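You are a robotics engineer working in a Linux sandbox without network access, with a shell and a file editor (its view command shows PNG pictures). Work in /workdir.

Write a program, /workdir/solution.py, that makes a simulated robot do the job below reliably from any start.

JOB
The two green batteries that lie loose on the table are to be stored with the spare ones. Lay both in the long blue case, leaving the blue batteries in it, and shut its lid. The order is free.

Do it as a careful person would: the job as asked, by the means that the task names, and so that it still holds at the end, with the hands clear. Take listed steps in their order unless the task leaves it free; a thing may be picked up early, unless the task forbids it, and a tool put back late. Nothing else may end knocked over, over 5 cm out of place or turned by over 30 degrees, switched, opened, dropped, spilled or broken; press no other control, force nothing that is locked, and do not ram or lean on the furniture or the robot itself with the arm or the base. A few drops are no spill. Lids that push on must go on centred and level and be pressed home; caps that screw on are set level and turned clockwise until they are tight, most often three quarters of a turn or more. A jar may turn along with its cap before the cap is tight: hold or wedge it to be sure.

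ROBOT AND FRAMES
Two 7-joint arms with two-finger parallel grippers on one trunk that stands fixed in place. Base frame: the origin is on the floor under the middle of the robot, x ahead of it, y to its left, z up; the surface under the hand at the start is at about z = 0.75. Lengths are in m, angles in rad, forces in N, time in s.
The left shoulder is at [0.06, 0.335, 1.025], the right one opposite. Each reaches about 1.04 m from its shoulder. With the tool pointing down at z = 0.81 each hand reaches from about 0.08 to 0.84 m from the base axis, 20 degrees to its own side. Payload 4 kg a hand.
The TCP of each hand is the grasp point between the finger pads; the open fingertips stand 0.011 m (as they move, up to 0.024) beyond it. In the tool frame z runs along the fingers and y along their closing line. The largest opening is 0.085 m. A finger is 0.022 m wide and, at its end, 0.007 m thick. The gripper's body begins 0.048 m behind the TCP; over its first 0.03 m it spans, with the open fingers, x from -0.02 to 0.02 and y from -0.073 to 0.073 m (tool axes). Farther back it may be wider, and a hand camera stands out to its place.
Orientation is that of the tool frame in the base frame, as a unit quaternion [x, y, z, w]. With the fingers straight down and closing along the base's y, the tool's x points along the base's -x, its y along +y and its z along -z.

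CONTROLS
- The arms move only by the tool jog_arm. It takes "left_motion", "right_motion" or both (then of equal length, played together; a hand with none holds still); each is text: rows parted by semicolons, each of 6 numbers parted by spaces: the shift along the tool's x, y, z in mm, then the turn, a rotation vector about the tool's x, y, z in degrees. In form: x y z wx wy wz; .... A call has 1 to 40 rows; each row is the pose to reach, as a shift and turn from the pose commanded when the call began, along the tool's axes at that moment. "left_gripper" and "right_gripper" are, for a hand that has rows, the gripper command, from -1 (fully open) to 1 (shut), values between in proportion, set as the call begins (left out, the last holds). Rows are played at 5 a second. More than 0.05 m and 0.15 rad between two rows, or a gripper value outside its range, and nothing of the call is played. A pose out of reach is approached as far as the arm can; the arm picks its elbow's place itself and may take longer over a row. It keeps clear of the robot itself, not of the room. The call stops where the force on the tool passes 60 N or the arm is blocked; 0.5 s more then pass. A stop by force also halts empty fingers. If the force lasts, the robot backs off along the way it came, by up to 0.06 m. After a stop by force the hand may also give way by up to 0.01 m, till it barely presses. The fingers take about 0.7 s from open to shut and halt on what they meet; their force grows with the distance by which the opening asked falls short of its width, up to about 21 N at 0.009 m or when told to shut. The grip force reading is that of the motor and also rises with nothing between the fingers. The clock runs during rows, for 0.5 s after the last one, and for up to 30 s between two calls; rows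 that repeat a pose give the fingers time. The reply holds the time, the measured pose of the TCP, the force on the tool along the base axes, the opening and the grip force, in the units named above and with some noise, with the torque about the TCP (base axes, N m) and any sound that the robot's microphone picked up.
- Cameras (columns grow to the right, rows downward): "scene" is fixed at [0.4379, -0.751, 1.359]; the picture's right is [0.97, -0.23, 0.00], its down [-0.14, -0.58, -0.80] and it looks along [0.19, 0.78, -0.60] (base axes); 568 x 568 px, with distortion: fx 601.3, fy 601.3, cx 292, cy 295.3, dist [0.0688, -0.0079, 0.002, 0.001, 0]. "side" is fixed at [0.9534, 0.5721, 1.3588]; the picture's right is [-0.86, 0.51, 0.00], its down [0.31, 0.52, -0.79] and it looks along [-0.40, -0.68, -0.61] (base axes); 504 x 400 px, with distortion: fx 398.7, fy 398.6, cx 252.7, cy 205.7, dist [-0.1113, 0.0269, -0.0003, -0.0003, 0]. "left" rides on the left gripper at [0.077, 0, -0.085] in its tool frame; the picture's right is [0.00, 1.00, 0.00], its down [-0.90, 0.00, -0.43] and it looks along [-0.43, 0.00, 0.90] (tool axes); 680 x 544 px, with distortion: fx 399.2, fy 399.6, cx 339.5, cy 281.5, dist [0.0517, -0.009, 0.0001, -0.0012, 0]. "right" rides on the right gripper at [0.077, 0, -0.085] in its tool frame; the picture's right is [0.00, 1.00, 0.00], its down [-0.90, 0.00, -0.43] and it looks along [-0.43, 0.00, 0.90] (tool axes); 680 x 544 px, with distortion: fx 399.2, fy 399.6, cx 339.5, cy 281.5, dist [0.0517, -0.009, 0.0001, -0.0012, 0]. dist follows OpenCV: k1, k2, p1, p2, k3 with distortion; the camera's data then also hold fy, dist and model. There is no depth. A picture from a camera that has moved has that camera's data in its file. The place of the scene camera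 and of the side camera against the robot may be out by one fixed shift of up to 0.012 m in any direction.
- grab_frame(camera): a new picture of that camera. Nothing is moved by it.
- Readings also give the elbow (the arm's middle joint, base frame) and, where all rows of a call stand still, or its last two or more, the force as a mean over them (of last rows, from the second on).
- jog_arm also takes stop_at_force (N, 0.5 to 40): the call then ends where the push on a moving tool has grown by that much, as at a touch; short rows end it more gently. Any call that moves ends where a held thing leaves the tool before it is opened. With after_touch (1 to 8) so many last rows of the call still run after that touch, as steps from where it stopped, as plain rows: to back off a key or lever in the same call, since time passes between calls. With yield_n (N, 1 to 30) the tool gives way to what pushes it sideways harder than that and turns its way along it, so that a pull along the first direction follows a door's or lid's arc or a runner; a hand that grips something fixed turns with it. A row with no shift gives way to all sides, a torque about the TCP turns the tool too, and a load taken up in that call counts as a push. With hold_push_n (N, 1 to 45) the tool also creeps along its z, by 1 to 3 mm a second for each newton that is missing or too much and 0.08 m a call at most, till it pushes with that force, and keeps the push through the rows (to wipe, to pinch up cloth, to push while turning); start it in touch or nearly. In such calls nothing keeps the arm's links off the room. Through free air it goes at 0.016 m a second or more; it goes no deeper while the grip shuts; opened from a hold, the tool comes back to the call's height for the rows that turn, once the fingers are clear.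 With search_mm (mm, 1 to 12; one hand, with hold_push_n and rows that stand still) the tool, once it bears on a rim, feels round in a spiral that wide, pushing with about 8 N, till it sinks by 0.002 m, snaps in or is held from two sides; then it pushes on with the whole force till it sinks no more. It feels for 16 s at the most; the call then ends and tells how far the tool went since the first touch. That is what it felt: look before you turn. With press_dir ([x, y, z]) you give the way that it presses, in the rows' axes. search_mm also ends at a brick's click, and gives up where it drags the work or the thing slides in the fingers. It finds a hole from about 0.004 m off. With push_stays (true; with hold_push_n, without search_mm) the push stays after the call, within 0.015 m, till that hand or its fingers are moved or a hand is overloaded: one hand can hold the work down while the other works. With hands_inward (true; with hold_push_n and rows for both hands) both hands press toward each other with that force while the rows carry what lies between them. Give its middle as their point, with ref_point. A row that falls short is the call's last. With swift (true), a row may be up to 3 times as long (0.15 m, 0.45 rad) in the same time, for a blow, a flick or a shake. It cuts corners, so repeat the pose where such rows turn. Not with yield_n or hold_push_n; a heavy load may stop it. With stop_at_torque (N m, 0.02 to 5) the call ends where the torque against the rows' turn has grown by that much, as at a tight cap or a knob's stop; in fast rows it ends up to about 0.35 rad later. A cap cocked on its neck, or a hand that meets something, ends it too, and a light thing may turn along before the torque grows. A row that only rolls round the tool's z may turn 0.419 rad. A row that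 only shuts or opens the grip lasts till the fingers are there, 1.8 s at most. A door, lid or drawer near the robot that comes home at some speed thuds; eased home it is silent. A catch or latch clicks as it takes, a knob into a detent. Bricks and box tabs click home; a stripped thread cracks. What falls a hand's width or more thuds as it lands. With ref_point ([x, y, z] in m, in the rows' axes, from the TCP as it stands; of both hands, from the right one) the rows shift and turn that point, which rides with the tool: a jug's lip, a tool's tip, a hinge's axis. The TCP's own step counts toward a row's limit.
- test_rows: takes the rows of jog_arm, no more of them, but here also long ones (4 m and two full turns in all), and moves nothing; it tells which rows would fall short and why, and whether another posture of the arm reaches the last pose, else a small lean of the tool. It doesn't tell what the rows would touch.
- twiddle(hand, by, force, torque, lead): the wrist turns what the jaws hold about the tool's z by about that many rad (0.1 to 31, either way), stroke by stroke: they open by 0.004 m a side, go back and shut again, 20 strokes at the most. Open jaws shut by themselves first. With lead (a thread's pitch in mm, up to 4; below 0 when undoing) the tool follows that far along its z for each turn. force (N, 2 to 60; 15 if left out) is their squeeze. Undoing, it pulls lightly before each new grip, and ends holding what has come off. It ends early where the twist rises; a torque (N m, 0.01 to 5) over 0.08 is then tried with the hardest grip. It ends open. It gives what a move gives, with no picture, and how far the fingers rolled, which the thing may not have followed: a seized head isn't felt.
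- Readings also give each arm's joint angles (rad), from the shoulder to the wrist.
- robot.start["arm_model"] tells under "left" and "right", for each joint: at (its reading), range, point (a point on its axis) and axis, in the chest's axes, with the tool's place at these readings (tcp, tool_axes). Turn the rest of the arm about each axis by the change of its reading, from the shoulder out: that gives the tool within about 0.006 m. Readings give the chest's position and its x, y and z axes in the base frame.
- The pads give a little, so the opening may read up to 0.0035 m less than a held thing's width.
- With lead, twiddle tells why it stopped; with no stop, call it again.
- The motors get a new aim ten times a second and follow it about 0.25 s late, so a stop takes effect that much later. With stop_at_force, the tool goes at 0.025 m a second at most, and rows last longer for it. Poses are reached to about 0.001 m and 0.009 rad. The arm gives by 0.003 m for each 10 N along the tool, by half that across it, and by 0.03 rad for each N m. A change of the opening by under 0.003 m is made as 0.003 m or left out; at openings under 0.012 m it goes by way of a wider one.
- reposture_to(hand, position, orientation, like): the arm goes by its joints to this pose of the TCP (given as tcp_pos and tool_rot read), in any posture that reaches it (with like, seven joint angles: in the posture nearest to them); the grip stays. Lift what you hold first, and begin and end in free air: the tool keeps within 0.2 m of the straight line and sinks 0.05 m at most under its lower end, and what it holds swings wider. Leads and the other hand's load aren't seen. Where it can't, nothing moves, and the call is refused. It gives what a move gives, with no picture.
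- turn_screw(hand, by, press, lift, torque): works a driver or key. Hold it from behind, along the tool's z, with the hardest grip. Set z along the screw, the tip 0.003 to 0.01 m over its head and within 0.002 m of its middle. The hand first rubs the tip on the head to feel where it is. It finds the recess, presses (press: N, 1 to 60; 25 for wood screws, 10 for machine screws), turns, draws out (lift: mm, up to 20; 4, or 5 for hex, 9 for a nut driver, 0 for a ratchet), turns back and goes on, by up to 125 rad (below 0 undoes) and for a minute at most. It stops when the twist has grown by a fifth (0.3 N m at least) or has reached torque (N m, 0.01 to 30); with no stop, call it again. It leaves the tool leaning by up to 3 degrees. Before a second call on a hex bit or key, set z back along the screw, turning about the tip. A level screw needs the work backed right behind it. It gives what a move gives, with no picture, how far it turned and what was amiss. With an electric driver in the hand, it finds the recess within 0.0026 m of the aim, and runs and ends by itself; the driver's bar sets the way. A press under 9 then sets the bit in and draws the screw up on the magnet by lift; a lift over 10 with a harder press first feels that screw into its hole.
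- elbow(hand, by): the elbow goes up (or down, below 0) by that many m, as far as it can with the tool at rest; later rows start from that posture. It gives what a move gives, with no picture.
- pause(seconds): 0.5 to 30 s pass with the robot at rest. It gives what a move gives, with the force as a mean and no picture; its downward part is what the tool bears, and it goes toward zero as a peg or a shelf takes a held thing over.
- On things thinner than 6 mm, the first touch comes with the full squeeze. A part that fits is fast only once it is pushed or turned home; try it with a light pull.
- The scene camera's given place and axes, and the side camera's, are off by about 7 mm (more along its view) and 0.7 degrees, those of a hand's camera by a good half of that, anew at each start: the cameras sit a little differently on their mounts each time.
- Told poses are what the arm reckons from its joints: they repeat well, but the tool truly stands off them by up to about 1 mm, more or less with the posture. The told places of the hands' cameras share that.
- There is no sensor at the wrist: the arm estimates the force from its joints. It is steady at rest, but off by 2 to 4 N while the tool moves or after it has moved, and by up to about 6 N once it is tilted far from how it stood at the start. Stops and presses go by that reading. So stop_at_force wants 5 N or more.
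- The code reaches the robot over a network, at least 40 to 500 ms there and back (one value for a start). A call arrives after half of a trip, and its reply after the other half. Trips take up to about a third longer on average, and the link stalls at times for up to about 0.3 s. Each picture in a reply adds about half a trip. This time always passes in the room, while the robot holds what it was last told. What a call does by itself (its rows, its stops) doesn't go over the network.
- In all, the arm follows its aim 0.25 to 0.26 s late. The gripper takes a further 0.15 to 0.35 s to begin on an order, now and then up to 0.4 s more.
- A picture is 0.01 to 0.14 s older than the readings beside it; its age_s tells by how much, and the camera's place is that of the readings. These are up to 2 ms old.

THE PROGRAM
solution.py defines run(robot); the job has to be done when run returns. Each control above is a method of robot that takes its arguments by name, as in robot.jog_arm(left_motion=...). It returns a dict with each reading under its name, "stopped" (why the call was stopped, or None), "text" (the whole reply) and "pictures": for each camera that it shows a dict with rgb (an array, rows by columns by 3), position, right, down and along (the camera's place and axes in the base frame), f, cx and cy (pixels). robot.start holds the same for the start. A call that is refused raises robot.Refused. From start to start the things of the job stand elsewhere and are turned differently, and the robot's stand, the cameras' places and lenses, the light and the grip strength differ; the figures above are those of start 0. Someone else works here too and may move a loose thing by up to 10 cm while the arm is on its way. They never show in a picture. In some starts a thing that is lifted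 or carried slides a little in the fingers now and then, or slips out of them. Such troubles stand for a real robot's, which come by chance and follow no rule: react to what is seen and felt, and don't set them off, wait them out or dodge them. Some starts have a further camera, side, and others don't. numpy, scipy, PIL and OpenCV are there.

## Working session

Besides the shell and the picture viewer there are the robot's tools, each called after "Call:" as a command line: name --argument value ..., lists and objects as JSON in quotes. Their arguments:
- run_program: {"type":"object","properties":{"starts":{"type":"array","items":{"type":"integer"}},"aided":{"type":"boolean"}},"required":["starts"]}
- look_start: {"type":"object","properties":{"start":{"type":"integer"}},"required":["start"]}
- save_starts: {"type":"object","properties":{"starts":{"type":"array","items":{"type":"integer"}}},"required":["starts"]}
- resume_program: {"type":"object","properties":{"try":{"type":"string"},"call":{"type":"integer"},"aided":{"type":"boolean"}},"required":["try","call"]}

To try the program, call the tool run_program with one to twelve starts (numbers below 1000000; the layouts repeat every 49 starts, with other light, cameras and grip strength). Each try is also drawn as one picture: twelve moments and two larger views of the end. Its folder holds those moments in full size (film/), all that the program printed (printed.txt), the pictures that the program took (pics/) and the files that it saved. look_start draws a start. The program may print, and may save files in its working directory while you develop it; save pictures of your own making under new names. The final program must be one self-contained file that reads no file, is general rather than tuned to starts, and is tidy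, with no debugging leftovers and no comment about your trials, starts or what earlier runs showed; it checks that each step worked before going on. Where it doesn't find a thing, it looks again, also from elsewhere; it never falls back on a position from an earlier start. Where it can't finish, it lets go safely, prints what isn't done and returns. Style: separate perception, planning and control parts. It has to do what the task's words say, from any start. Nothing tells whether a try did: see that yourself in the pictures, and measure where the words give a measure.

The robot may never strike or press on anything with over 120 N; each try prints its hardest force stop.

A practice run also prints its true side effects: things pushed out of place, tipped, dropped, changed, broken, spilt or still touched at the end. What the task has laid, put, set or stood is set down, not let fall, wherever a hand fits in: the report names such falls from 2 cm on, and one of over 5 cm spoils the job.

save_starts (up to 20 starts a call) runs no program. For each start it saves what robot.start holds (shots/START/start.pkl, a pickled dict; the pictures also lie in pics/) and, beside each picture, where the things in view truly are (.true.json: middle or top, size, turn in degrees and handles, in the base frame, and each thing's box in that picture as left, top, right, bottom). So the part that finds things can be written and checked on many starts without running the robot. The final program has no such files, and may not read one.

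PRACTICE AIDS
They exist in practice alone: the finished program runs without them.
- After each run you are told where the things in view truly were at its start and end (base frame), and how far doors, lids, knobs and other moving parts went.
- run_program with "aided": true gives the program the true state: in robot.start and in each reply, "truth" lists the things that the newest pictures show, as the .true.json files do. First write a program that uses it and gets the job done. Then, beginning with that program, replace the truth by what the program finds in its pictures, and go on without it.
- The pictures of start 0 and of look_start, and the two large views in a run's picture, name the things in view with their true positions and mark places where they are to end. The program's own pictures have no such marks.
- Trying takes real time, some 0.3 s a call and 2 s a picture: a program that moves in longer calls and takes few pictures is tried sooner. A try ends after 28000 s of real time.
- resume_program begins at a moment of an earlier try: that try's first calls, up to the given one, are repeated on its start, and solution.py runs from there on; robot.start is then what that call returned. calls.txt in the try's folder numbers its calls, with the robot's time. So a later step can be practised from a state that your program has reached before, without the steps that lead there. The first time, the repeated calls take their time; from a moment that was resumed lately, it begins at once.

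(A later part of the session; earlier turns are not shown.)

View /workdir/pics/m.png

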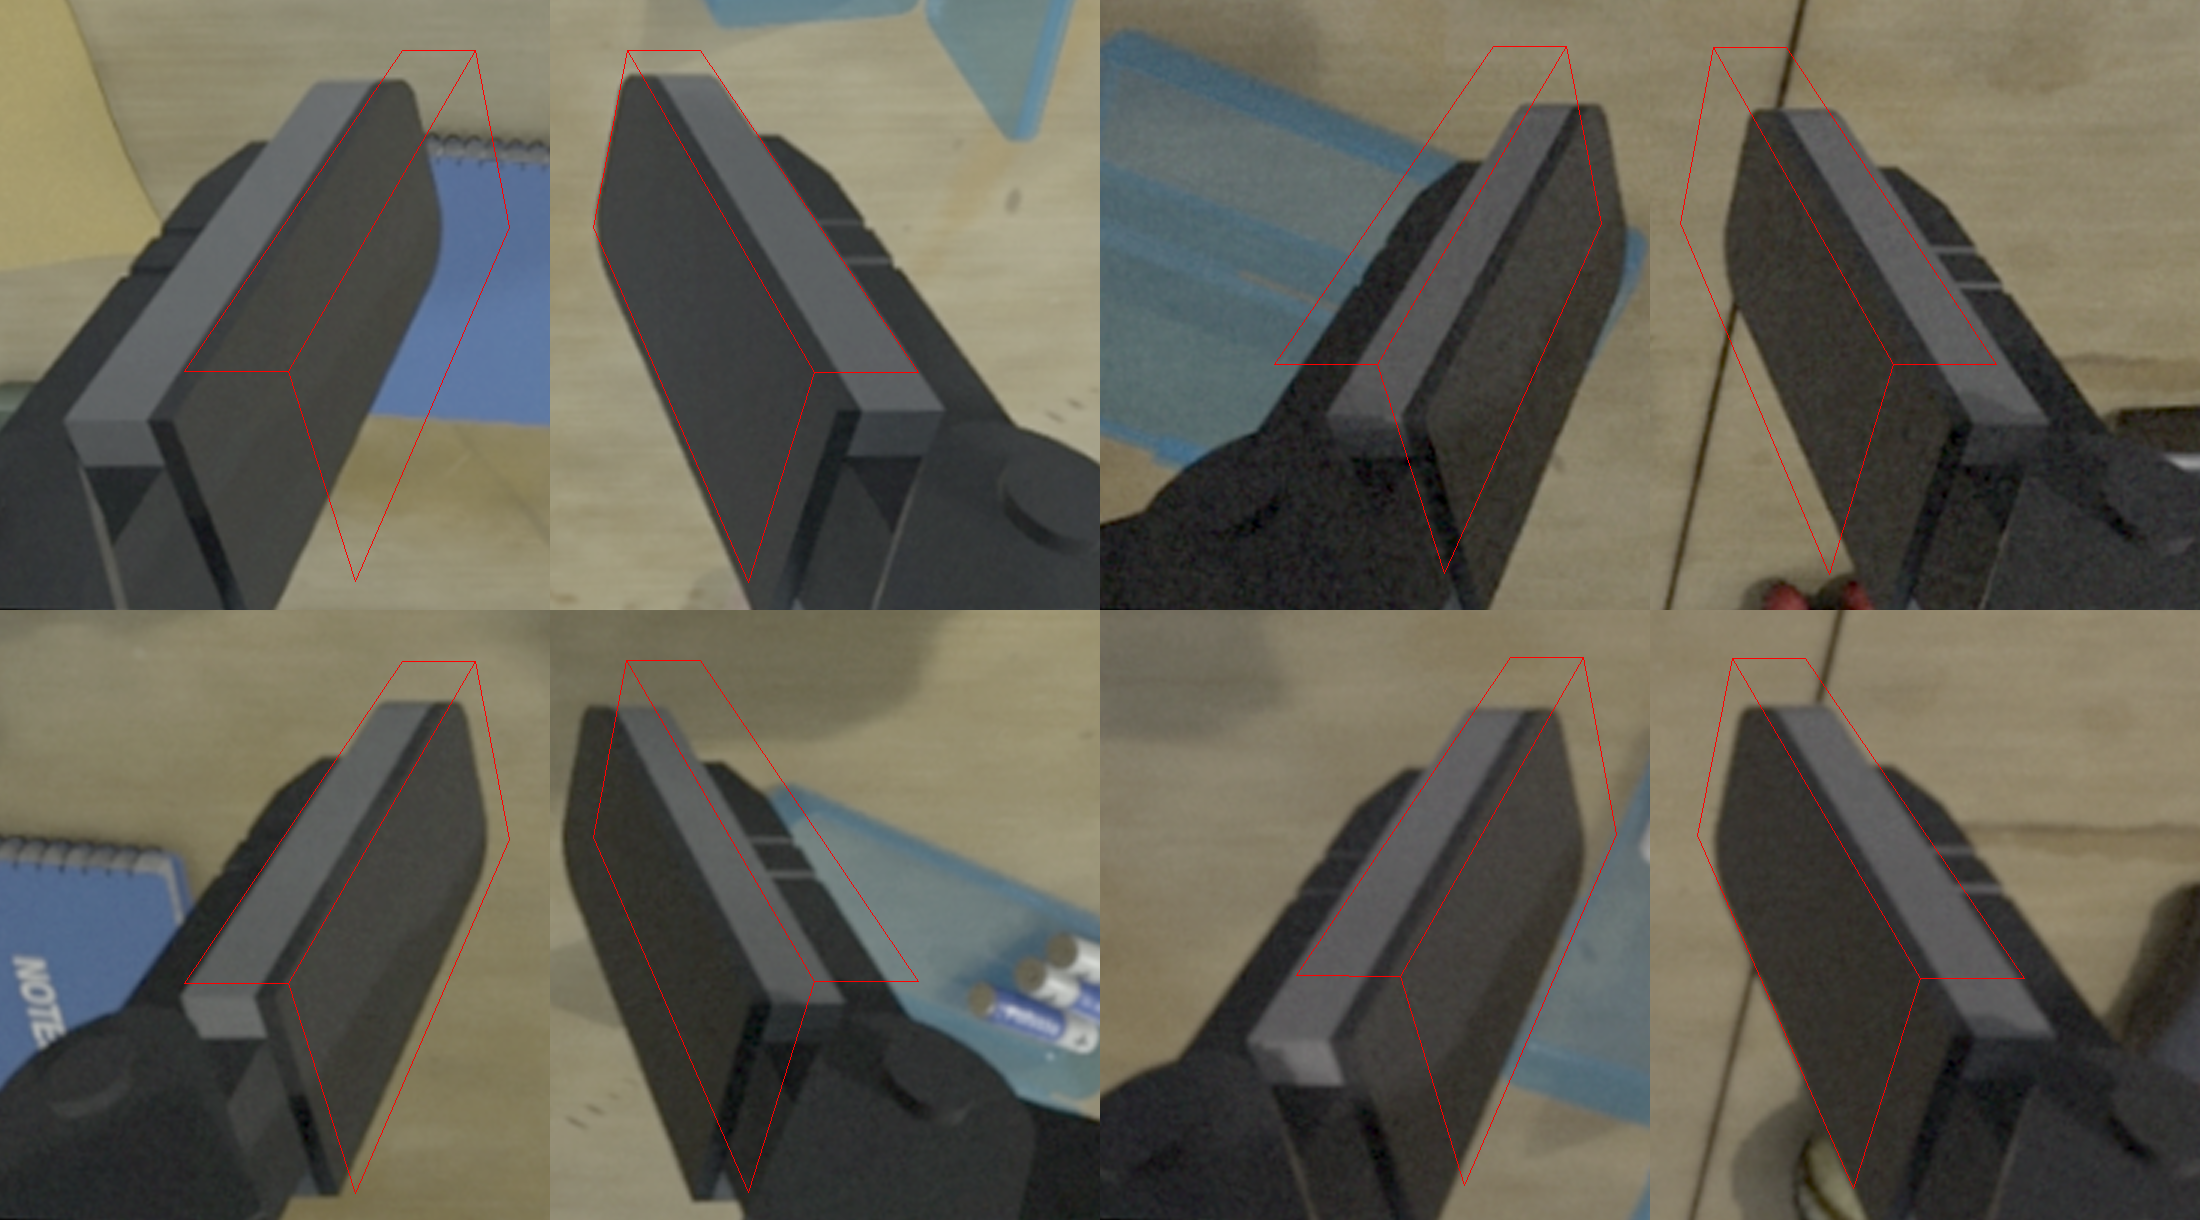

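```bash
cd /workdir; cat > cal.py <<'E'
import pickle,numpy as np,cv2
from scipy.spatial.transform import Rotation as Rot
from scipy.ndimage import map_coordinates
from scipy.optimize import minimize
D=[];M=[]
for s in range(49):
    d=pickle.load(open(f'shots/{s}/start.pkl','rb'))
    for h in('left','right'):
        c=d['pictures'][h];R=Rot.from_quat(d[h+'_tool_rot']).as_matrix();p=np.array(d[h+'_tcp_pos'])
        Rc=np.array([c['right'],c['down'],c['along']]);M.append(np.r_[R.T@(c['position']-p)*1000,(Rc@R).ravel(),d[h+'_grip_width']*1000])
        K=np.array([[c['f'],0,c['cx']],[0,c['fy'],c['cy']],[0,0,1]]);rgb=cv2.undistort(c['rgb'],K,np.array(c['dist'])).astype(np.float32)
        D.append((s,h,K,rgb[...,0]-0.6*rgb[...,2]))
M=np.array(M);print(M.mean(0).round(4),M.std(0).round(4))
S=pickle.load(open('runs/004_start0/shots.pkl','rb'))
for r,f in S:
    c=f['pictures']['right'];R=Rot.from_quat(r['right_tool_rot']).as_matrix();print((R.T@(c['position']-np.array(r['right_tcp_pos']))*1000).round(2),[k for k in f])
pos=M[:,:3].mean(0);Rc=Rot.from_matrix(M[:,3:12].mean(0).reshape(3,3)).as_matrix()
def outline(g):
    xa,xb,yi,yo,zt=g
    segs=[((xa,yo,zt-5.5),(xa,yo,zt-.7),6),((xa,yo-.7,zt),(xa,yi+.9,zt),12),((xa-3,yi,zt),(xb+4,yi,zt),12),((xb,yi,zt-4),(xb,yi,zt-20),12)]
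    return np.array([np.linspace(a,b,n) for a,b,n in segs][0].tolist()+sum([np.linspace(a,b,n).tolist() for a,b,n in segs][1:],[])),np.vstack([np.tile(np.subtract(b,a),(n,1)) for a,b,n in segs])
def pr(K,P,x):
    q=(P-pos-x[:3])@(Rot.from_rotvec(np.radians(x[3:6])).as_matrix()@Rc).T@K.T;return q[:,:2]/q[:,2:]
def pts(K,g,x):
    P,T=outline(g);U=[];N=[]
    for sg in(1,-1):
        u=pr(K,P*[1,sg,1],x);t=pr(K,(P+T*.01)*[1,sg,1],x)-u;t/=np.linalg.norm(t,axis=1)[:,None]
        U.append(u);N.append(np.c_[-t[:,1],t[:,0]]*sg)
    return np.vstack(U),np.vstack(N)
def score(K,im,g,x,dl):
    u,n=pts(K,g,x);a=map_coordinates(im,(u+dl*n).T[::-1],order=1)-map_coordinates(im,(u-dl*n).T[::-1],order=1)
    return np.mean(np.tanh(np.maximum(a,0)/40))
g=np.array([10,-10,42.6,49.6,10]);X=[]
for s,h,K,im in D:
    x=np.zeros(6)
    for dl in(10,4,1.5):
        b=cv2.GaussianBlur(im,(0,0),dl/2)
        x[:3]=minimize(lambda v:-score(K,b,g,np.r_[v,0,0,0],dl),x[:3],method='Nelder-Mead',options=dict(initial_simplex=x[:3]+np.vstack([np.zeros(3),np.eye(3)*dl/3]),xatol=.03,fatol=1e-3)).x
    X.append(np.r_[x,score(K,b,g,x,1.5)])
X=np.array(X);print(X.mean(0).round(2),X.std(0).round(2));print(np.sort(X[:,6]).round(2));print(np.sort(np.linalg.norm(X[:,:3]-X[:,:3].mean(0),axis=1)).round(1))
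print(X[::2].mean(0).round(2),X[1::2].mean(0).round(2))
# mean edge offset of each outline sample
E=[]
for (s,h,K,im),x in zip(D,X):
    u,n=pts(K,g,x[:6]);t=np.arange(-6,6.1,.25);v=np.array([map_coordinates(cv2.GaussianBlur(im,(0,0),1),(u+k*n).T[::-1],order=3) for k in t[:0]]+[map_coordinates(im,(u+k*n).T[::-1],order=1) for k in t])
    E.append(t[4:-4][np.argmax(v[8:]-v[:-8],0)])
print(np.median(E,0).reshape(2,-1))
pickle.dump((X,pos,Rc),open('calX.pkl','wb'))
E
python3 cal.py
```

```text
[ 7.68712e+01  4.14000e-02 -8.45364e+01  0.00000e+00  1.00000e+00
 -0.00000e+00 -9.02800e-01  0.00000e+00 -4.30100e-01 -4.30100e-01
  0.00000e+00  9.02800e-01  8.51878e+01] [4.697e-01 3.359e-01 3.921e-01 9.000e-04 0.000e+00 9.000e-04 4.000e-04
 9.000e-04 8.000e-04 8.000e-04 9.000e-04 4.000e-04 8.720e-02]
[ 76.78  -0.   -84.5 ] ['stopped', 'text', 'taken', 'truth', 'pictures']
[ 76.98   0.44 -84.38] ['stopped', 'text', 'taken', 'truth', 'pictures']
[ 76.98   0.44 -84.38] ['stopped', 'text', 'taken', 'truth', 'pictures']
[ 76.98   0.44 -84.38] ['stopped', 'text', 'taken', 'truth', 'pictures']
[ 76.79   0.09 -84.53] ['stopped', 'text', 'taken', 'truth', 'pictures']
[ 76.97   0.34 -84.36] ['stopped', 'text', 'taken', 'truth', 'pictures']
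[ 76.88   0.34 -84.41] ['stopped', 'text', 'taken', 'truth', 'pictures']
[ 76.97   0.34 -84.36] ['stopped', 'text', 'taken', 'truth', 'pictures']
[ 0.97 -0.23 -1.59  0.    0.    0.    0.47] [3.46 2.32 4.57 0.   0.   0.   0.09]
[0.17 0.26 0.28 0.3  0.3  0.31 0.31 0.33 0.34 0.35 0.35 0.35 0.36 0.36
 0.37 0.38 0.38 0.38 0.39 0.4  0.4  0.4  0.41 0.41 0.41 0.42 0.42 0.43
 0.44 0.44 0.44 0.45 0.45 0.45 0.46 0.46 0.46 0.46 0.46 0.46 0.47 0.47
 0.47 0.47 0.48 0.48 0.48 0.48 0.48 0.48 0.48 0.49 0.49 0.49 0.49 0.49
 0.5  0.5  0.51 0.51 0.51 0.51 0.52 0.52 0.52 0.52 0.52 0.52 0.52 0.53
 0.53 0.53 0.53 0.53 0.54 0.54 0.54 0.54 0.54 0.55 0.55 0.55 0.56 0.57
 0.57 0.57 0.58 0.59 0.59 0.6  0.6  0.6  0.62 0.62 0.62 0.64 0.66 0.68]
[ 1.2  1.4  1.4  1.5  1.5  1.6  1.6  1.6  1.7  1.7  1.7  2.4  2.4  2.4
  2.5  2.5  2.5  2.7  2.9  2.9  3.2  3.2  3.3  3.3  3.3  3.4  3.4  3.5
  3.5  3.7  3.9  3.9  4.   4.   4.1  4.2  4.2  4.2  4.3  4.4  4.4  4.5
  4.5  4.6  4.7  4.7  4.8  4.8  4.8  4.8  4.8  4.8  5.1  5.1  5.2  5.3
  5.4  5.7  5.7  5.8  6.1  6.2  6.3  6.4  6.4  6.4  6.5  6.5  7.1  7.1
  7.3  7.5  7.6  7.7  7.7  8.1  8.3  8.4  8.4  8.8  8.9  9.   9.   9.1
  9.2  9.3  9.3  9.4  9.6  9.7  9.9  9.9 10.5 11.  11.2 11.2 11.3 12.6]
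[ 0.95 -0.54 -1.16  0.    0.    0.    0.49] [ 1.    0.08 -2.02  0.    0.    0.    0.45]
[[ 2.75   3.     2.875  2.875  2.5    1.5   -0.5   -0.5   -0.5   -0.5
  -0.5   -0.5   -0.5   -0.5   -0.5   -0.5   -0.5   -0.5    0.5    0.5
   0.5    0.5    0.625  0.5    0.5    0.5    0.5    0.5    0.5    0.25
  -0.25  -0.25  -0.25  -0.25   0.    -0.25   0.    -0.25  -0.25  -0.25
  -0.25   0.   ]
 [ 2.75   2.875  2.75   2.75   2.5    1.25  -0.5   -0.5   -0.5   -0.5
  -0.5   -0.5   -0.5   -0.5   -0.5   -0.5   -0.5   -0.5    0.5    0.5
   0.5    0.5    0.5    0.5    0.5    0.5    0.5    0.5    0.5    0.25
  -0.25  -0.25  -0.25  -0.25  -0.25  -0.25  -0.25  -0.25  -0.25   0.
  -0.25   0.   ]]
```

```bash
cd /workdir; cat > cal2.py <<'E'
exec(open('cal.py').read().split("g=np.array([10,-10")[0].replace("print(","(lambda *a:0)("))
X=pickle.load(open('calX.pkl','rb'))[0][:,:6].copy()
B=[cv2.GaussianBlur(d[3],(0,0),0.75) for d in D]
g=np.array([10,-10,42.6,50.4,10.])
def nm(f,x,st): return minimize(f,x,method='Nelder-Mead',options=dict(initial_simplex=x+np.vstack([np.zeros(len(x)),np.diag(st)]),xatol=.02,fatol=1e-4)).x
for it in range(5):
    for i,d in enumerate(D): X[i,:3]=nm(lambda v:-score(d[2],B[i],g,np.r_[v,0,0,0],1.5),X[i,:3],[.5]*3)
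    m=X[:,:3].mean(0);print('mean',m.round(2),'g',g.round(2));m[1]=0
    X[:,:3]-=m;g[[0,1]]-=m[0];g[4]-=m[2]
    idx=[0,1,3,4]
    def f(v):
        gg=g.copy();gg[idx]=v;return -np.mean([score(d[2],B[i],gg,X[i],1.5) for i,d in enumerate(D)])
    g[idx]=nm(f,g[idx],[.3]*4);print(f(g[idx]))
Xc=X[:,:3]@Rc.T;print('in camera axes',Xc.mean(0).round(2),Xc.std(0).round(2))
sc=np.array([score(d[2],B[i],g,X[i],1.5) for i,d in enumerate(D)]);ims=[]
for i in list(np.argsort(sc)[:4])+list(np.argsort(-np.abs(Xc[:,2]))[:4]):
    s,h,K,_=D[i];c=pickle.load(open(f'shots/{s}/start.pkl','rb'))['pictures'][h];rgb=cv2.undistort(c['rgb'],K,np.array(c['dist']))
    im=cv2.resize((255*(rgb/255.)**0.55).astype(np.uint8),None,fx=2,fy=2,interpolation=cv2.INTER_CUBIC)
    for u in pts(K,g,X[i])[0]: cv2.circle(im,tuple(np.round((u+.5)*2-.5).astype(int)),1,(255,0,0),-1)
    ims.append(np.hstack([im[660:960,200:460],im[660:960,900:1160]]))
cv2.imwrite('pics/m.png',np.vstack([np.hstack(ims[i:i+2]) for i in range(0,8,2)])[...,::-1])
pickle.dump({(d[0],d[1]):X[i,:3] for i,d in enumerate(D)},open('calX2.pkl','wb'))
E
python3 cal2.py
```

```text
mean [ 1.06 -0.22 -1.66] g [ 10.  -10.   42.6  50.4  10. ]
-0.52488726
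mean [ 0.04 -0.22  0.01] g [  8.65 -10.87  42.6   50.85  11.96]
-0.5281678
mean [ 0.01 -0.22  0.  ] g [  8.59 -10.88  42.6   50.9   11.98]
-0.5282822
mean [ 0.   -0.22 -0.  ] g [  8.57 -10.88  42.6   50.9   11.98]
-0.52829266
mean [ 0.   -0.22 -0.  ] g [  8.57 -10.88  42.6   50.9   11.98]
-0.52829367
in camera axes [-0.22  0.   -0.  ] [2.34 2.61 5.1 ]
```

View /workdir/pics/m.png

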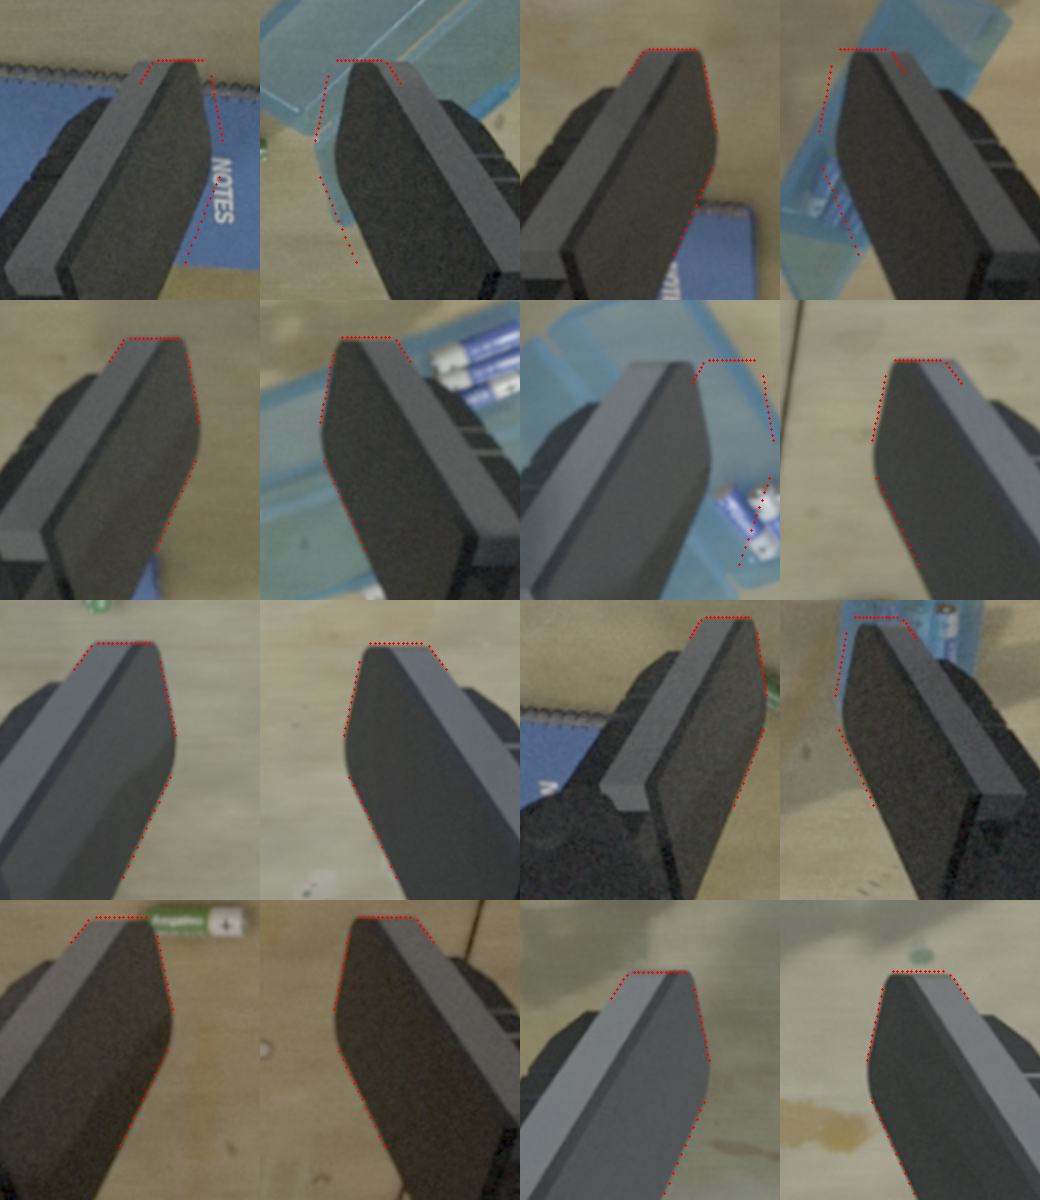

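```bash
cd /workdir; sed -i 's/rgb\[...,0\]-0.6\*rgb\[...,2\]/2*rgb.max(-1)-rgb.min(-1)/; s#np.maximum(a,0)/40#np.maximum(a,0)/60#; s/g=np.array(\[10,-10,42.6,49.6,10\])/g=np.array([10,-10,42.6,50.9,10]);g=np.array([8.6,-10.9,42.6,50.9,12])/' cal.py; python3 cal.py | tail -22 | head -15; sed -i 's/g=np.array(\[10,-10,42.6,50.4,10.\])/g=np.array([8.6,-10.9,42.6,50.9,12])/' cal2.py; python3 cal2.py
```

```text
 0.73 0.74 0.74 0.74 0.74 0.74 0.74 0.74 0.75 0.75 0.75 0.75 0.75 0.76
 0.76 0.76 0.76 0.76 0.77 0.77 0.77 0.78 0.78 0.78 0.78 0.78 0.79 0.79
 0.79 0.8  0.8  0.8  0.8  0.8  0.81 0.81 0.81 0.81 0.82 0.82 0.82 0.82
 0.82 0.83 0.83 0.84 0.84 0.84 0.85 0.85 0.85 0.85 0.86 0.88 0.89 0.89]
[ 1.1  1.3  1.3  1.5  1.5  1.5  1.6  1.7  1.9  1.9  2.   2.3  2.3  2.5
  2.5  2.5  2.6  2.6  2.8  2.8  2.9  3.   3.   3.1  3.1  3.2  3.3  3.3
  3.3  3.4  3.5  3.6  3.6  3.6  3.7  3.7  3.7  3.8  3.8  3.8  3.9  4.4
  4.6  4.6  4.7  4.8  4.9  4.9  4.9  5.   5.1  5.1  5.2  5.3  5.3  5.4
  5.4  5.4  5.5  5.5  5.5  5.5  5.6  6.1  6.3  6.3  6.6  6.7  6.8  7.1
  7.1  7.1  7.3  7.7  7.8  7.8  7.9  8.1  8.3  8.3  8.3  8.4  8.4  8.8
  8.8  9.1  9.3  9.4  9.4  9.5  9.6  9.8  9.9 10.2 10.3 10.5 10.8 10.9]
[-0.55 -0.27  1.31  0.    0.    0.    0.75] [-0.11  0.06 -0.2   0.    0.    0.    0.74]
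[[ 0.     0.     0.     0.     0.    -0.25  -0.25   0.     0.     0.
  -0.125  0.    -0.125 -0.5   -0.25  -0.25  -0.25  -0.25   0.     0.
   0.     0.     0.125  0.     0.     0.     0.     0.     0.     0.
mean [-0.33 -0.1   0.56] g [  8.6 -10.9  42.6  50.9  12. ]
-0.74642885
mean [ 0.  -0.1  0. ] g [  8.92 -10.59  42.6   50.93  11.46]
-0.7464544
mean [-0.  -0.1  0. ] g [  8.92 -10.59  42.6   50.93  11.46]
-0.74645674
mean [ 0.  -0.1 -0. ] g [  8.92 -10.59  42.6   50.93  11.46]
-0.74645734
mean [ 0.  -0.1 -0. ] g [  8.92 -10.59  42.6   50.93  11.46]
-0.74645734
in camera axes [-0.1  0.  -0. ] [2.22 2.41 4.96]
```

View /workdir/pics/m.png

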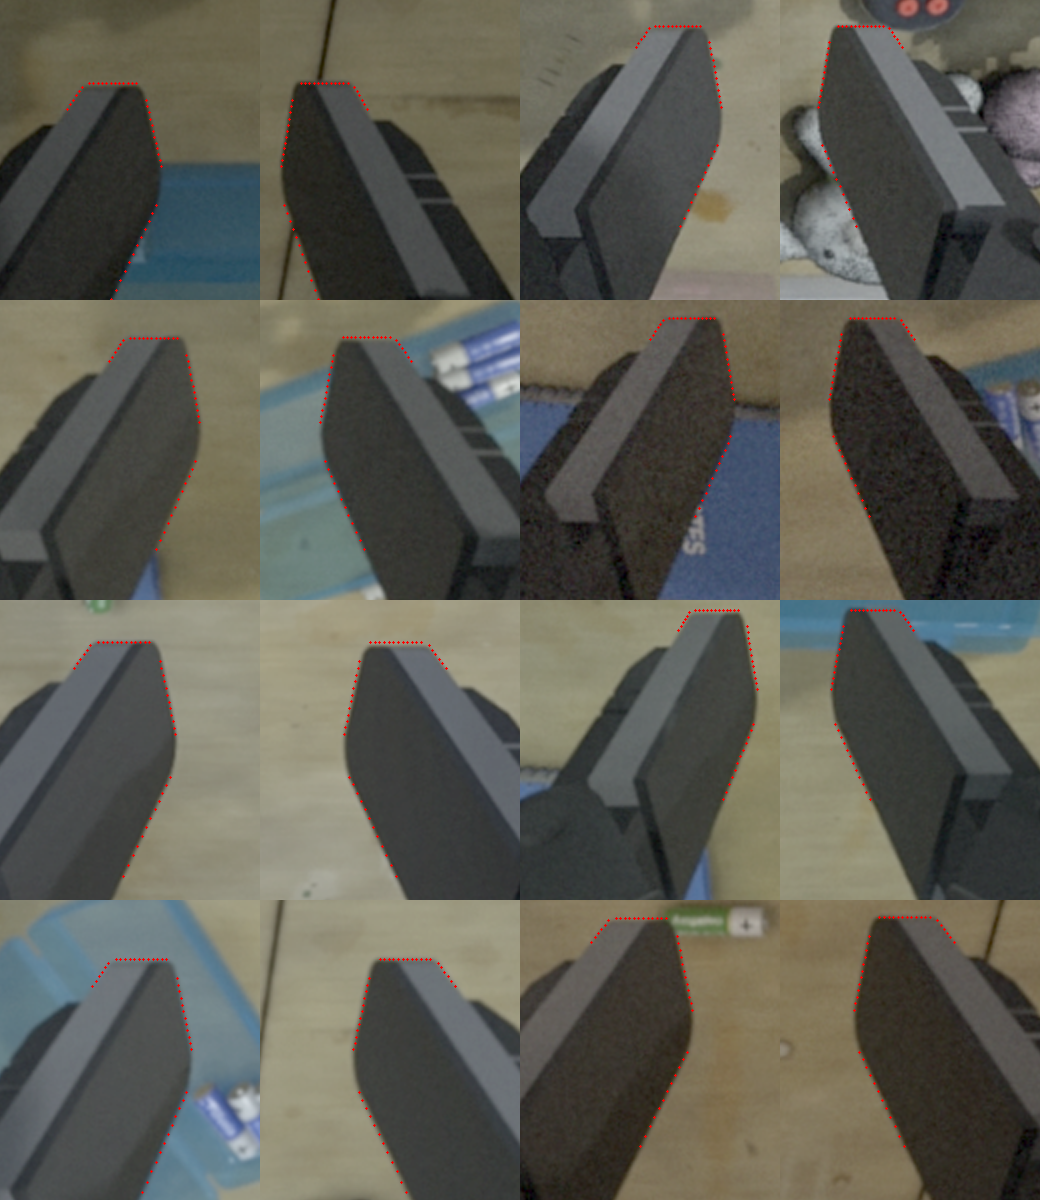

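```bash
cd /workdir; cat > dev/p1_geometry.py <<'E'
"""Store the two loose green batteries in the long blue case and shut its lid.

The file has five parts:
  Geometry    frames, and the shapes of the case, a battery and the gripper
  Perception  colour classes and silhouette fits in the pictures
  Planning    arm kinematics, and the choice of views, grasps, places and the push on the lid
  Control     moves of one hand
  The job     the steps in their order, each checked before the next

Lengths are in m, angles in rad and forces in N.
"""
from dataclasses import dataclass, field, replace
from functools import lru_cache
from itertools import product

import cv2
import numpy as np
from scipy.ndimage import map_coordinates
from scipy.spatial.transform import Rotation

# ======================================================================================
# Geometry
# ======================================================================================

X, Y, Z = np.eye(3)
DEG = np.pi / 180
TABLE_Z = 0.75

BATTERY_LENGTH = 0.050
BATTERY_RADIUS = 0.007
GREEN_LENGTH = 0.033

CASE_HALF_LENGTH = 0.100
CASE_HALF_WIDTH = 0.037
CASE_HEIGHT = 0.020
CASE_WALL = 0.004
HINGE_Y = 0.0375
LID_THICKNESS = 0.007
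LID_UPRIGHT = 80 * DEG

FULL_OPENING = 0.085
FINGER_HALF_WIDTH = 0.011
CAMERA_POSITION = np.array([0.0769, 0.0, -0.0845])
CAMERA_AXES = np.array([[0.0, -0.9028, -0.4301], [1.0, 0.0, 0.0], [0.0, -0.4301, 0.9028]])


def unit(vector):
    return np.asarray(vector, float) / np.linalg.norm(vector)


def heading(yaw):
    return np.array([np.cos(yaw), np.sin(yaw), 0.0])


def turn(axis, angle):
    return cv2.Rodrigues(np.asarray(axis, float) * angle)[0]


def rotation_vector(matrix):
    return Rotation.from_matrix(matrix).as_rotvec()


def axes_from(z, towards_x):
    """Axes as columns, with this z and with x as near as can be to the other direction."""
    z = unit(z)
    x = unit(towards_x - z * (towards_x @ z))
    return np.column_stack([x, np.cross(z, x), z])


@dataclass
class Pose:
    position: np.ndarray
    axes: np.ndarray = field(default_factory=lambda: np.eye(3))

    def __matmul__(self, other):
        return Pose(self.place(other.position), self.axes @ other.axes)

    def inverse(self):
        return Pose(-self.position @ self.axes, self.axes.T)

    def place(self, points):
        return np.asarray(points) @ self.axes.T + self.position

    def local(self, points):
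        return (np.asarray(points) - self.position) @ self.axes

    def shifted(self, shift):
        return Pose(self.position + shift, self.axes)

    def at_height(self, z):
        return self.shifted((z - self.position[2]) * Z)

    def towards(self, other, share):
        swing = rotation_vector(self.axes.T @ other.axes)
        return Pose(self.position + share * (other.position - self.position), self.axes @ turn(swing, share))

    def gap(self, other):
        """The distance and the angle between two poses."""
        return (np.linalg.norm(other.position - self.position),
                np.linalg.norm(rotation_vector(self.axes.T @ other.axes)))


@dataclass
class Box:
    pose: Pose
    half: np.ndarray

    @classmethod
    def spanning(cls, frame, low, high):
        return cls(frame @ Pose(np.add(low, high) / 2), np.abs(np.subtract(high, low)) / 2)

    def distance(self, points):
        """The signed distance of each point from the box."""
        excess = np.abs(self.pose.local(points)) - self.half
        x, y, z = excess[..., 0], excess[..., 1], excess[..., 2]
        outside = np.sqrt(np.maximum(x, 0) ** 2 + np.maximum(y, 0) ** 2 + np.maximum(z, 0) ** 2)
        return outside + np.minimum(np.maximum(np.maximum(x, y), z), 0)

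    def edge_points(self, spacing):
        ticks = [np.linspace(-h, h, int(np.ceil(2 * h / spacing)) + 1) for h in self.half]
        points = [p for k in range(3)
                  for p in product(*[ticks[i] if i == k else (-h, h) for i, h in enumerate(self.half)])]
        return self.pose.place(np.unique(points, axis=0))


def rounded_slab(layers):
    """Points of a convex slab over the case's outline, from pairs of a height and an inset."""
    corner = [(-0.006, 0.0), (-0.0018, -0.0018), (0.0, -0.006)]
    return np.array([(sx * (CASE_HALF_LENGTH - inset + dx), sy * (CASE_HALF_WIDTH - inset + dy), z)
                     for (z, inset), (dx, dy), sx, sy in product(layers, corner, (1, -1), (1, -1))])


TRAY_SHAPE = rounded_slab([(0.0, 0.002), (0.003, 0.0), (CASE_HEIGHT, 0.0)])
LID_SHAPE = rounded_slab([(0.0, 0.0), (LID_THICKNESS - 0.002, 0.0), (LID_THICKNESS, 0.002)]) - HINGE_Y * Y
RING = np.array([(0.0, np.cos(a), np.sin(a)) for a in np.arange(12) * 30 * DEG])


@dataclass
class Case:
    """The case's frame lies on the table under its middle, with y towards the hinge."""
    x: float
    y: float
    yaw: float
    lid: float = LID_UPRIGHT

    @property
    def frame(self):
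        return Pose(np.array([self.x, self.y, TABLE_Z]), turn(Z, self.yaw))

    @property
    def lid_frame(self):
        """On the hinge; the lid lies along -y and its outer face looks along z."""
        return self.frame @ Pose(HINGE_Y * Y + CASE_HEIGHT * Z, turn(X, -self.lid))

    def solids(self):
        return [self.frame.place(TRAY_SHAPE), self.lid_frame.place(LID_SHAPE)]

    def walls(self):
        outer = np.array([CASE_HALF_LENGTH, CASE_HALF_WIDTH, CASE_HEIGHT])
        inner_corners = [(-outer[0], outer[1] - CASE_WALL, 0), (outer[0] - CASE_WALL, -outer[1], 0)]
        return [Box.spanning(self.frame, np.multiply(corner, flip), outer * flip)
                for corner in inner_corners for flip in ((1, 1, 1), (-1, -1, 1))]

    def lid_boxes(self):
        edge = -HINGE_Y - CASE_HALF_WIDTH
        plate = Box.spanning(self.lid_frame, (-CASE_HALF_LENGTH, edge, 0), (CASE_HALF_LENGTH, 0, LID_THICKNESS))
        tab = Box.spanning(self.lid_frame, (-0.016, edge - 0.004, -0.008), (0.016, edge, LID_THICKNESS))
        return [plate, tab]

    def covers(self, points, margin=0.0):
        local = np.abs(self.frame.local(points))
        return (local[..., 0] < CASE_HALF_LENGTH + margin) & (local[..., 1] < CASE_HALF_WIDTH + margin)


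@dataclass
class Battery:
    """The axis points from the green end to the white one."""
    centre: np.ndarray
    axis: np.ndarray

    @property
    def frame(self):
        side = unit(np.cross(Z if abs(self.axis[2]) < 0.9 else Y, self.axis))
        return Pose(self.centre, np.column_stack([self.axis, side, np.cross(self.axis, side)]))

    def carried_by(self, pose):
        return Battery(pose.place(self.centre), pose.axes @ self.axis)

    def stretch(self, start, end, count=2, radius=BATTERY_RADIUS):
        """Rings of surface points between two distances from the green end."""
        stations = np.linspace(start, end, count) - BATTERY_LENGTH / 2
        return self.frame.place((stations[:, None, None] * X + radius * RING).reshape(-1, 3))

    def box(self):
        return Box(self.frame, np.array([BATTERY_LENGTH / 2, BATTERY_RADIUS, BATTERY_RADIUS]))


def fingertip(opening):
    """How far the fingertips stand beyond the TCP; they swing on a parallel linkage."""
    return np.sqrt(0.0575 ** 2 - (opening / 2 - 0.0056) ** 2) - 0.033


@lru_cache(maxsize=None)
def gripper_points(opening):
    """Points on the edges of the gripper, its camera and the wrist, in the tool frame."""
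    tool = Pose(np.zeros(3))
    inner, tip = opening / 2, fingertip(opening)

    def link(start, end, half_width, half_thickness):
        start, end = np.r_[0.0, start], np.r_[0.0, end]
        half = np.array([half_width, half_thickness, np.linalg.norm(end - start) / 2 + 0.003])
        return Box(Pose((start + end) / 2, axes_from(end - start, X)), half)

    heel = (inner + 0.028, tip - 0.046)
    knuckle = (0.058 + 0.22 * inner, -0.064 - 0.56 * inner)
    finger = [Box.spanning(tool, (-FINGER_HALF_WIDTH, inner, tip - 0.038), (FINGER_HALF_WIDTH, inner + 0.008, tip)),
              Box.spanning(tool, (-0.009, inner + 0.008, tip - 0.038), (0.009, inner + 0.0145, tip - 0.006)),
              link((inner + 0.012, tip - 0.044), heel, 0.0135, 0.006),
              link(heel, knuckle, 0.0135, 0.006),
              link((inner + 0.011, tip - 0.044), (0.013, -0.080), 0.0195, 0.006)]
    body = [Box.spanning(tool, (-0.020, -0.025, -0.080), (0.020, 0.025, -0.048)),
            Box.spanning(tool, (-0.022, -0.043, -0.100), (0.022, 0.043, -0.070)),
            Box.spanning(tool, (-0.057, -0.020, -0.122), (-0.028, 0.020, -0.080)),
            Box.spanning(tool, (0.038, -0.008, -0.128), (0.062, 0.008, -0.100)),
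            Box.spanning(tool, (0.060, -0.020, -0.122), (0.108, 0.020, -0.074)),
            Box.spanning(tool, (0.038, -0.046, -0.180), (0.085, 0.046, -0.128))]
    one_finger = np.vstack([box.edge_points(0.006) for box in finger])
    wrist = [0.042 * np.roll(RING, -1, axis=1) + z * Z for z in np.arange(-0.095, -0.23, -0.015)]
    return np.vstack([one_finger, one_finger * (1, -1, 1), *wrist, *[box.edge_points(0.009) for box in body]])
E
cat > dev/p2_perception.py <<'E'


# ======================================================================================
# Perception
# ======================================================================================

def ramp(value, low, high):
    return np.clip((value - low) / (high - low), 0, 1)


def climb(score, start, steps, halvings):
    """Maximise a score by a pattern search whose steps are halved that many times."""
    best = np.array(start, float)
    best_score = score(best)
    moves = np.vstack([np.diag(steps), -np.diag(steps)])
    for _ in range(halvings + 1):
        for _ in range(40):
            origin = best
            for move in moves:
                trial = score(best + move)
                if trial > best_score:
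                    best, best_score = best + move, trial
            if best is origin:
                break
            trial = score(2 * best - origin)
            if trial > best_score:
                best, best_score = 2 * best - origin, trial
        moves = moves / 2
    return best, best_score


class View:
    """An undistorted picture with its camera, and each pixel's share in each colour class."""

    def __init__(self, picture, mount_error=None):
        self.camera = Pose(np.array(picture["position"]),
                           np.column_stack([picture["right"], picture["down"], picture["along"]]))
        if mount_error is not None:
            self.camera = self.camera @ mount_error
        self.lens = np.array([[picture["f"], 0, picture["cx"]],
                              [0, picture.get("fy", picture["f"]), picture["cy"]], [0, 0, 1]])
        distortion = np.array(picture.get("dist", np.zeros(5)), float)
        self.rgb = cv2.undistort(np.ascontiguousarray(picture["rgb"]), self.lens, distortion).astype(np.float32)
        self.shape = self.rgb.shape[:2]
        self._classify()

    def _classify(self):
        """Colours are taken relative to the table's wood, which removes the light's cast."""
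        smooth = cv2.GaussianBlur(self.rgb, (0, 0), 0.8)
        logs = np.log(smooth + 4)
        red, blue = logs[..., 0] - logs[..., 1], logs[..., 2] - logs[..., 1]
        woody = (red - blue > 0.22) & (smooth.sum(axis=2) > 60)
        if woody.any():
            red, blue = red - np.median(red[woody]), blue - np.median(blue[woody])
        tint = -(red + 0.3 * blue)
        lit = ramp(smooth.max(axis=2), 12, 26)
        cool, tinted = ramp(blue, 0.10, 0.22), ramp(tint, 0.06, 0.15)
        self.green = lit * ramp(tint - np.maximum(blue, 0), 0.08, 0.20)
        self.blue = lit * ramp(blue + 0.5 * red, 0.36, 0.46) * ramp(blue, 0.5, 0.6)
        self.wood = lit * (1 - cool) * (1 - tinted)
        self.cyan = lit * cool * tinted * (1 - self.green) * (1 - self.blue)
        self.pale = lit * cool * (1 - tinted) * (1 - self.blue)

    def project(self, points):
        rays = self.camera.local(points) @ self.lens.T
        return rays[..., :2] / np.maximum(rays[..., 2:], 0.01)

    def onto_level(self, pixels, z):
        """Where the rays through these pixels meet the level z."""
        pixels = np.asarray(pixels, float)
        rays = np.column_stack([pixels, np.ones(len(pixels))]) @ np.linalg.inv(self.lens).T @ self.camera.axes.T
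        return self.camera.position + rays * (z - self.camera.position[2]) / np.minimum(rays[:, 2:], -0.02)

    def sample(self, image, points):
        return map_coordinates(image, np.moveaxis(self.project(points), -1, 0)[::-1], order=1)

    def silhouette(self, solids):
        """The pixels that these convex solids cover, as a window of the picture and a mask in it."""
        outlines = [self.project(solid) for solid in solids]
        corners = np.vstack(outlines)
        low = np.clip(corners.min(axis=0), 0, np.subtract(self.shape[::-1], 1)).astype(int)
        high = np.clip(corners.max(axis=0) + 2, low + 1, self.shape[::-1]).astype(int)
        mask = np.zeros((high - low)[::-1], np.uint8)
        for outline in outlines:
            hull = cv2.convexHull(np.round((outline - low) * 16).astype(np.int32))
            cv2.fillConvexPoly(mask, hull, 1, shift=4)
        return (slice(low[1], high[1]), slice(low[0], high[0])), mask

    def total(self, image, solids):
        window, mask = self.silhouette(solids)
        return cv2.mean(image[window], mask)[0] * cv2.countNonZero(mask)

    def area(self, solid):
        return max(cv2.contourArea(cv2.convexHull(self.project(solid).astype(np.float32))), 1.0)

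    def blobs(self, image, z, smallest, largest):
        """Each patch of a class whose area at level z is in this range, as points at that level."""
        count, labels, stats, centres = cv2.connectedComponentsWithStats((image > 0.5).astype(np.uint8))
        for label in range(1, count):
            middle, right, below = self.onto_level(centres[label] + [(0, 0), (1, 0), (0, 1)], z)
            area = stats[label, cv2.CC_STAT_AREA] * abs(np.cross(right - middle, below - middle)[2])
            if stats[label, cv2.CC_STAT_AREA] >= 8 and smallest < area < largest and in_workspace(middle):
                yield self.onto_level(np.argwhere(labels == label)[:, ::-1], z)


def in_workspace(point):
    return 0.25 < point[0] < 1.15 and abs(point[1]) < 0.65


def find_mount_error(picture):
    """How a hand's camera sits off its told place, from the outline of the open fingertips."""
    view = View(picture)
    near, far, inner, outer, tip = 0.0089, -0.0106, 0.0426, 0.0509, 0.01145
    edges = np.array([[(near, outer, tip - 0.0055), (near, outer, tip - 0.0007)],
                      [(near, outer - 0.0007, tip), (near, inner + 0.0009, tip)],
                      [(near - 0.003, inner, tip), (far + 0.004, inner, tip)],
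                      [(far, inner, tip - 0.004), (far, inner, tip - 0.020)]])
    edges = np.vstack([edges, edges[:, ::-1] * (1, -1, 1)])
    vividness = 2 * view.rgb.max(axis=2) - view.rgb.min(axis=2)

    def error_pose(values):
        return Pose(values[:3], turn(Z, values[3]))

    def contrast(values, image, reach):
        view.camera = Pose(CAMERA_POSITION, CAMERA_AXES) @ error_pose(values)
        start, end = view.project(edges[:, 0]), view.project(edges[:, 1])
        along = (end - start) / np.linalg.norm(end - start, axis=1, keepdims=True)
        across = reach * along[:, ::-1] * (-1, 1)
        pixels = np.linspace(start, end, 12)
        outside, inside = (map_coordinates(image, (pixels + side * across).T[::-1], order=1) for side in (1, -1))
        return np.tanh(np.maximum(outside - inside, 0) / 60).mean()

    found = np.zeros(4)
    for reach in (10, 4, 1.5):
        image = cv2.GaussianBlur(vividness, (0, 0), reach / 2)
        steps = reach * np.array([0.0003, 0.0003, 0.0005, 0.002 if reach < 10 else 0])
        found, quality = climb(lambda values: contrast(values, image, reach), found, steps, 3)
    return error_pose(found), quality


def case_evidence(view):
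    return view.cyan + 0.3 * view.blue - view.wood - 0.15 * view.pale


def case_match(view, case):
    """How well the case's silhouette agrees with the cyan in a picture, from 0 to 1."""
    window, mask = view.silhouette(case.solids())
    inside = np.zeros(view.shape, bool)
    inside[window] = mask > 0
    _, labels = cv2.connectedComponents((view.cyan > 0.5).astype(np.uint8))
    touched = np.isin(labels, labels[inside & (labels > 0)])
    agreed = view.cyan[inside].sum()
    disputed = view.wood[inside].sum() + view.cyan[touched & ~inside].sum()
    least = 0.35 * view.area(case.solids()[0])
    return agreed / (max(agreed, least) + disputed)


def fit_case(views, guess, step=0.004, halvings=4, free_lid=False):
    """The case near the guess that explains these pictures best, and its score."""
    middle = guess.frame.position
    evidence = [(view, case_evidence(view), np.sum((view.camera.position - middle) ** 2) / view.lens[0, 0] ** 2)
                for view in views]

    def score(values):
        solids = replace(guess, **dict(zip(("x", "y", "yaw", "lid"), values))).solids()
        return sum(weight * view.total(image, solids) for view, image, weight in evidence)

    count = 4 if free_lid else 3
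    start, steps = (guess.x, guess.y, guess.yaw, guess.lid), (step, step, 12 * step, 20 * step)
    values, best = climb(score, start[:count], steps[:count], halvings)
    return replace(guess, **dict(zip(("x", "y", "yaw", "lid"), values))), best


def find_case(views, lid=LID_UPRIGHT):
    """Search the pictures for the case; None if nothing there has its shape."""
    seeds = []
    for view in views:
        for patch in view.blobs(view.cyan, TABLE_Z + 0.03, 0.004, 0.07):
            middle = patch.mean(axis=0)
            if all(np.linalg.norm(middle - seed) > 0.07 for seed in seeds):
                seeds.append(middle)
    rough = [fit_case(views, Case(x, y, yaw, lid), 0.016, 1)
             for (x, y, _), yaw in product(seeds, np.arange(12) * 30 * DEG)]
    rough.sort(key=lambda fit: -fit[1])
    fine = sorted((fit_case(views, case, 0.004, 2) for case, _ in rough[:8]), key=lambda fit: -fit[1])
    for case, _ in fine:
        if max(case_match(view, fit_case([view], case, 0.004, 1)[0]) for view in views) > 0.88:
            return case
    return None


def battery_score(view, battery, body, cap):
    return (view.total(body, [battery.stretch(0, GREEN_LENGTH)])
            + view.total(cap, [battery.stretch(GREEN_LENGTH, BATTERY_LENGTH)]))


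def battery_evidence(view):
    """Pixel weights for the green body and for the white cap."""
    return view.green - view.wood - 0.5 * view.cyan - 0.5 * view.pale, 0.5 * (view.pale - view.wood) - view.green


def battery_match(view, battery):
    """How far a picture shows a lone green cylinder with a white cap there, from 0 to 1."""
    body, cap = battery.stretch(0.002, GREEN_LENGTH - 0.002), battery.stretch(0.040, 0.047, radius=0.005)
    halo = battery.stretch(-0.012, BATTERY_LENGTH + 0.012, radius=0.018)
    filled = view.total(view.green, [body]) / view.area(body)
    whole = view.total(view.green, [battery.stretch(-0.002, GREEN_LENGTH + 0.002, radius=0.009)])
    alone = whole / max(view.total(view.green, [halo]), 1.0)
    capped = view.total(view.pale + view.cyan, [cap]) / view.area(cap)
    return min(filled, 1.0) * ramp(alone, 0.4, 0.8) * (0.3 + 0.7 * ramp(capped, 0.1, 0.5))


def find_batteries(view, case):
    """The green batteries that lie in view, on the table or in the case, each with its match."""
    body, cap = battery_evidence(view)
    joined = cv2.morphologyEx(view.green, cv2.MORPH_CLOSE, np.ones((3, 3)))
    found = []
    for patch in view.blobs(joined, TABLE_Z + BATTERY_RADIUS, 0.00012, 0.0016):
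        middle = patch.mean(axis=0)
        level = TABLE_Z + BATTERY_RADIUS + (CASE_WALL if case is not None and case.covers(middle) else 0)
        along = np.linalg.svd(patch - middle, full_matrices=False)[2][0]

        def lying(values):
            axis = heading(values[2])
            return Battery(np.r_[values[:2], level] + axis * (BATTERY_LENGTH - GREEN_LENGTH) / 2, axis)

        fits = [climb(lambda values: battery_score(view, lying(values), body, cap),
                      (*middle[:2], np.arctan2(along[1], along[0]) + flip), (0.003, 0.003, 0.2), 4)
                for flip in (0, np.pi)]
        battery = lying(max(fits, key=lambda fit: fit[1])[0])
        found.append((battery, battery_match(view, battery)))
    return distinct([pair for pair in found if pair[1] > 0.35], 0.01)


def distinct(matches, spacing):
    """Of batteries nearer to each other than the spacing, keep the best match."""
    kept = []
    for battery, match in sorted(matches, key=lambda pair: -pair[1]):
        if all(np.linalg.norm(battery.centre - other.centre) > spacing for other, _ in kept):
            kept.append((battery, match))
    return kept
E
cat dev/p1_geometry.py dev/p2_perception.py > dev/perc.py
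cat > t_shape.py <<'E'
import sys;sys.path.insert(0,'dev')
import pickle,numpy as np,cv2
import perc as P
S=pickle.load(open('runs/005_start1/shots.pkl','rb'));st=pickle.load(open('shots/1/start.pkl','rb'))
for pic in(st['pictures']['right'],S[0][1],S[1][1],S[32][1]):
    e,q=P.find_mount_error(pic);print((e.position*1000).round(2),np.degrees(P.rotation_vector(e.axes)).round(2),round(q,2))
e,q=P.find_mount_error(S[1][1]);ims=[]
for i in(0,1,7,8,9,12,13,32):
    v=P.View(S[i][1],e);c,_=P.fit_case([v],P.Case(.54,-.051,5*P.DEG,0 if i==32 else 80*P.DEG),free_lid=True)
    print(i,round(c.x*1000,1),round(c.y*1000,1),round(c.yaw/P.DEG,2),round(c.lid/P.DEG,1),round(P.case_match(v,c),3),[((b.centre*1000).round(1),round(np.degrees(np.arctan2(b.axis[1],b.axis[0])),1),round(float(m),2)) for b,m in P.find_batteries(v,c)])
    im=cv2.resize((255*(v.rgb/255.)**0.7).astype(np.uint8),None,fx=1.5,fy=1.5,interpolation=cv2.INTER_CUBIC)
    for s in c.solids()+[c.lid_boxes()[1].edge_points(1)]: cv2.polylines(im,[cv2.convexHull(np.round(((v.project(s)+.5)*1.5-.5)*16).astype(np.int32))],True,(255,0,0),1,shift=4)
    ims.append(im)
for i in(1,2,3,4):
    v=P.View(S[i][1],e);print([((b.centre*1000).round(1),round(np.degrees(np.arctan2(b.axis[1],b.axis[0])),1),round(float(m),2)) for b,m in P.find_batteries(v,c)])
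cv2.imwrite('pics/m.png',np.vstack([np.hstack([ims[0][200:700],ims[1][316:]]),np.hstack([ims[3][250:750],ims[7][150:650]])])[...,::-1])
E
python3 t_shape.py
```

```text
[3.04 0.38 8.69] [0.   0.   0.22] 0.83
[3.08 0.32 8.69] [0.   0.   0.29] 0.77
[3.   0.38 8.69] [0.   0.   0.21] 0.71
[3.09 0.32 8.78] [0.  0.  0.3] 0.82
0 541.0 -52.0 5.17 80.0 0.984 []
1 541.2 -51.5 5.0 78.6 0.988 [(array([ 668.1, -171.8,  757. ]), np.float64(-49.2), 0.97)]
7 541.0 -52.0 5.0 78.9 0.976 [(array([796.3, 245.9, 757. ]), np.float64(179.7), 0.49)]
8 540.0 -51.2 5.0 78.9 0.976 [(array([559.6,   2.8, 757. ]), np.float64(-82.2), 0.47)]
9 538.5 -50.8 5.0 78.9 0.943 [(array([560.5, -36.1, 761. ]), np.float64(-83.6), 0.5)]
12 540.2 -51.2 5.0 78.9 0.979 [(array([563.7, -54.2, 761. ]), np.float64(-84.5), 0.82)]
13 540.8 -52.0 5.0 80.0 0.991 [(array([563.6, -54. , 761. ]), np.float64(-84.7), 0.91)]
32 541.0 -51.2 5.0 -20.1 0.98 []
[(array([ 668.1, -171.8,  757. ]), np.float64(-49.2), 0.97)]
[(array([ 667.4, -172. ,  757. ]), np.float64(-48.9), 0.81)]
[(array([ 667.7, -172.4,  757. ]), np.float64(-48.8), 0.71)]
[(array([ 667.5, -172.2,  757. ]), np.float64(-48.7), 0.61)]
```

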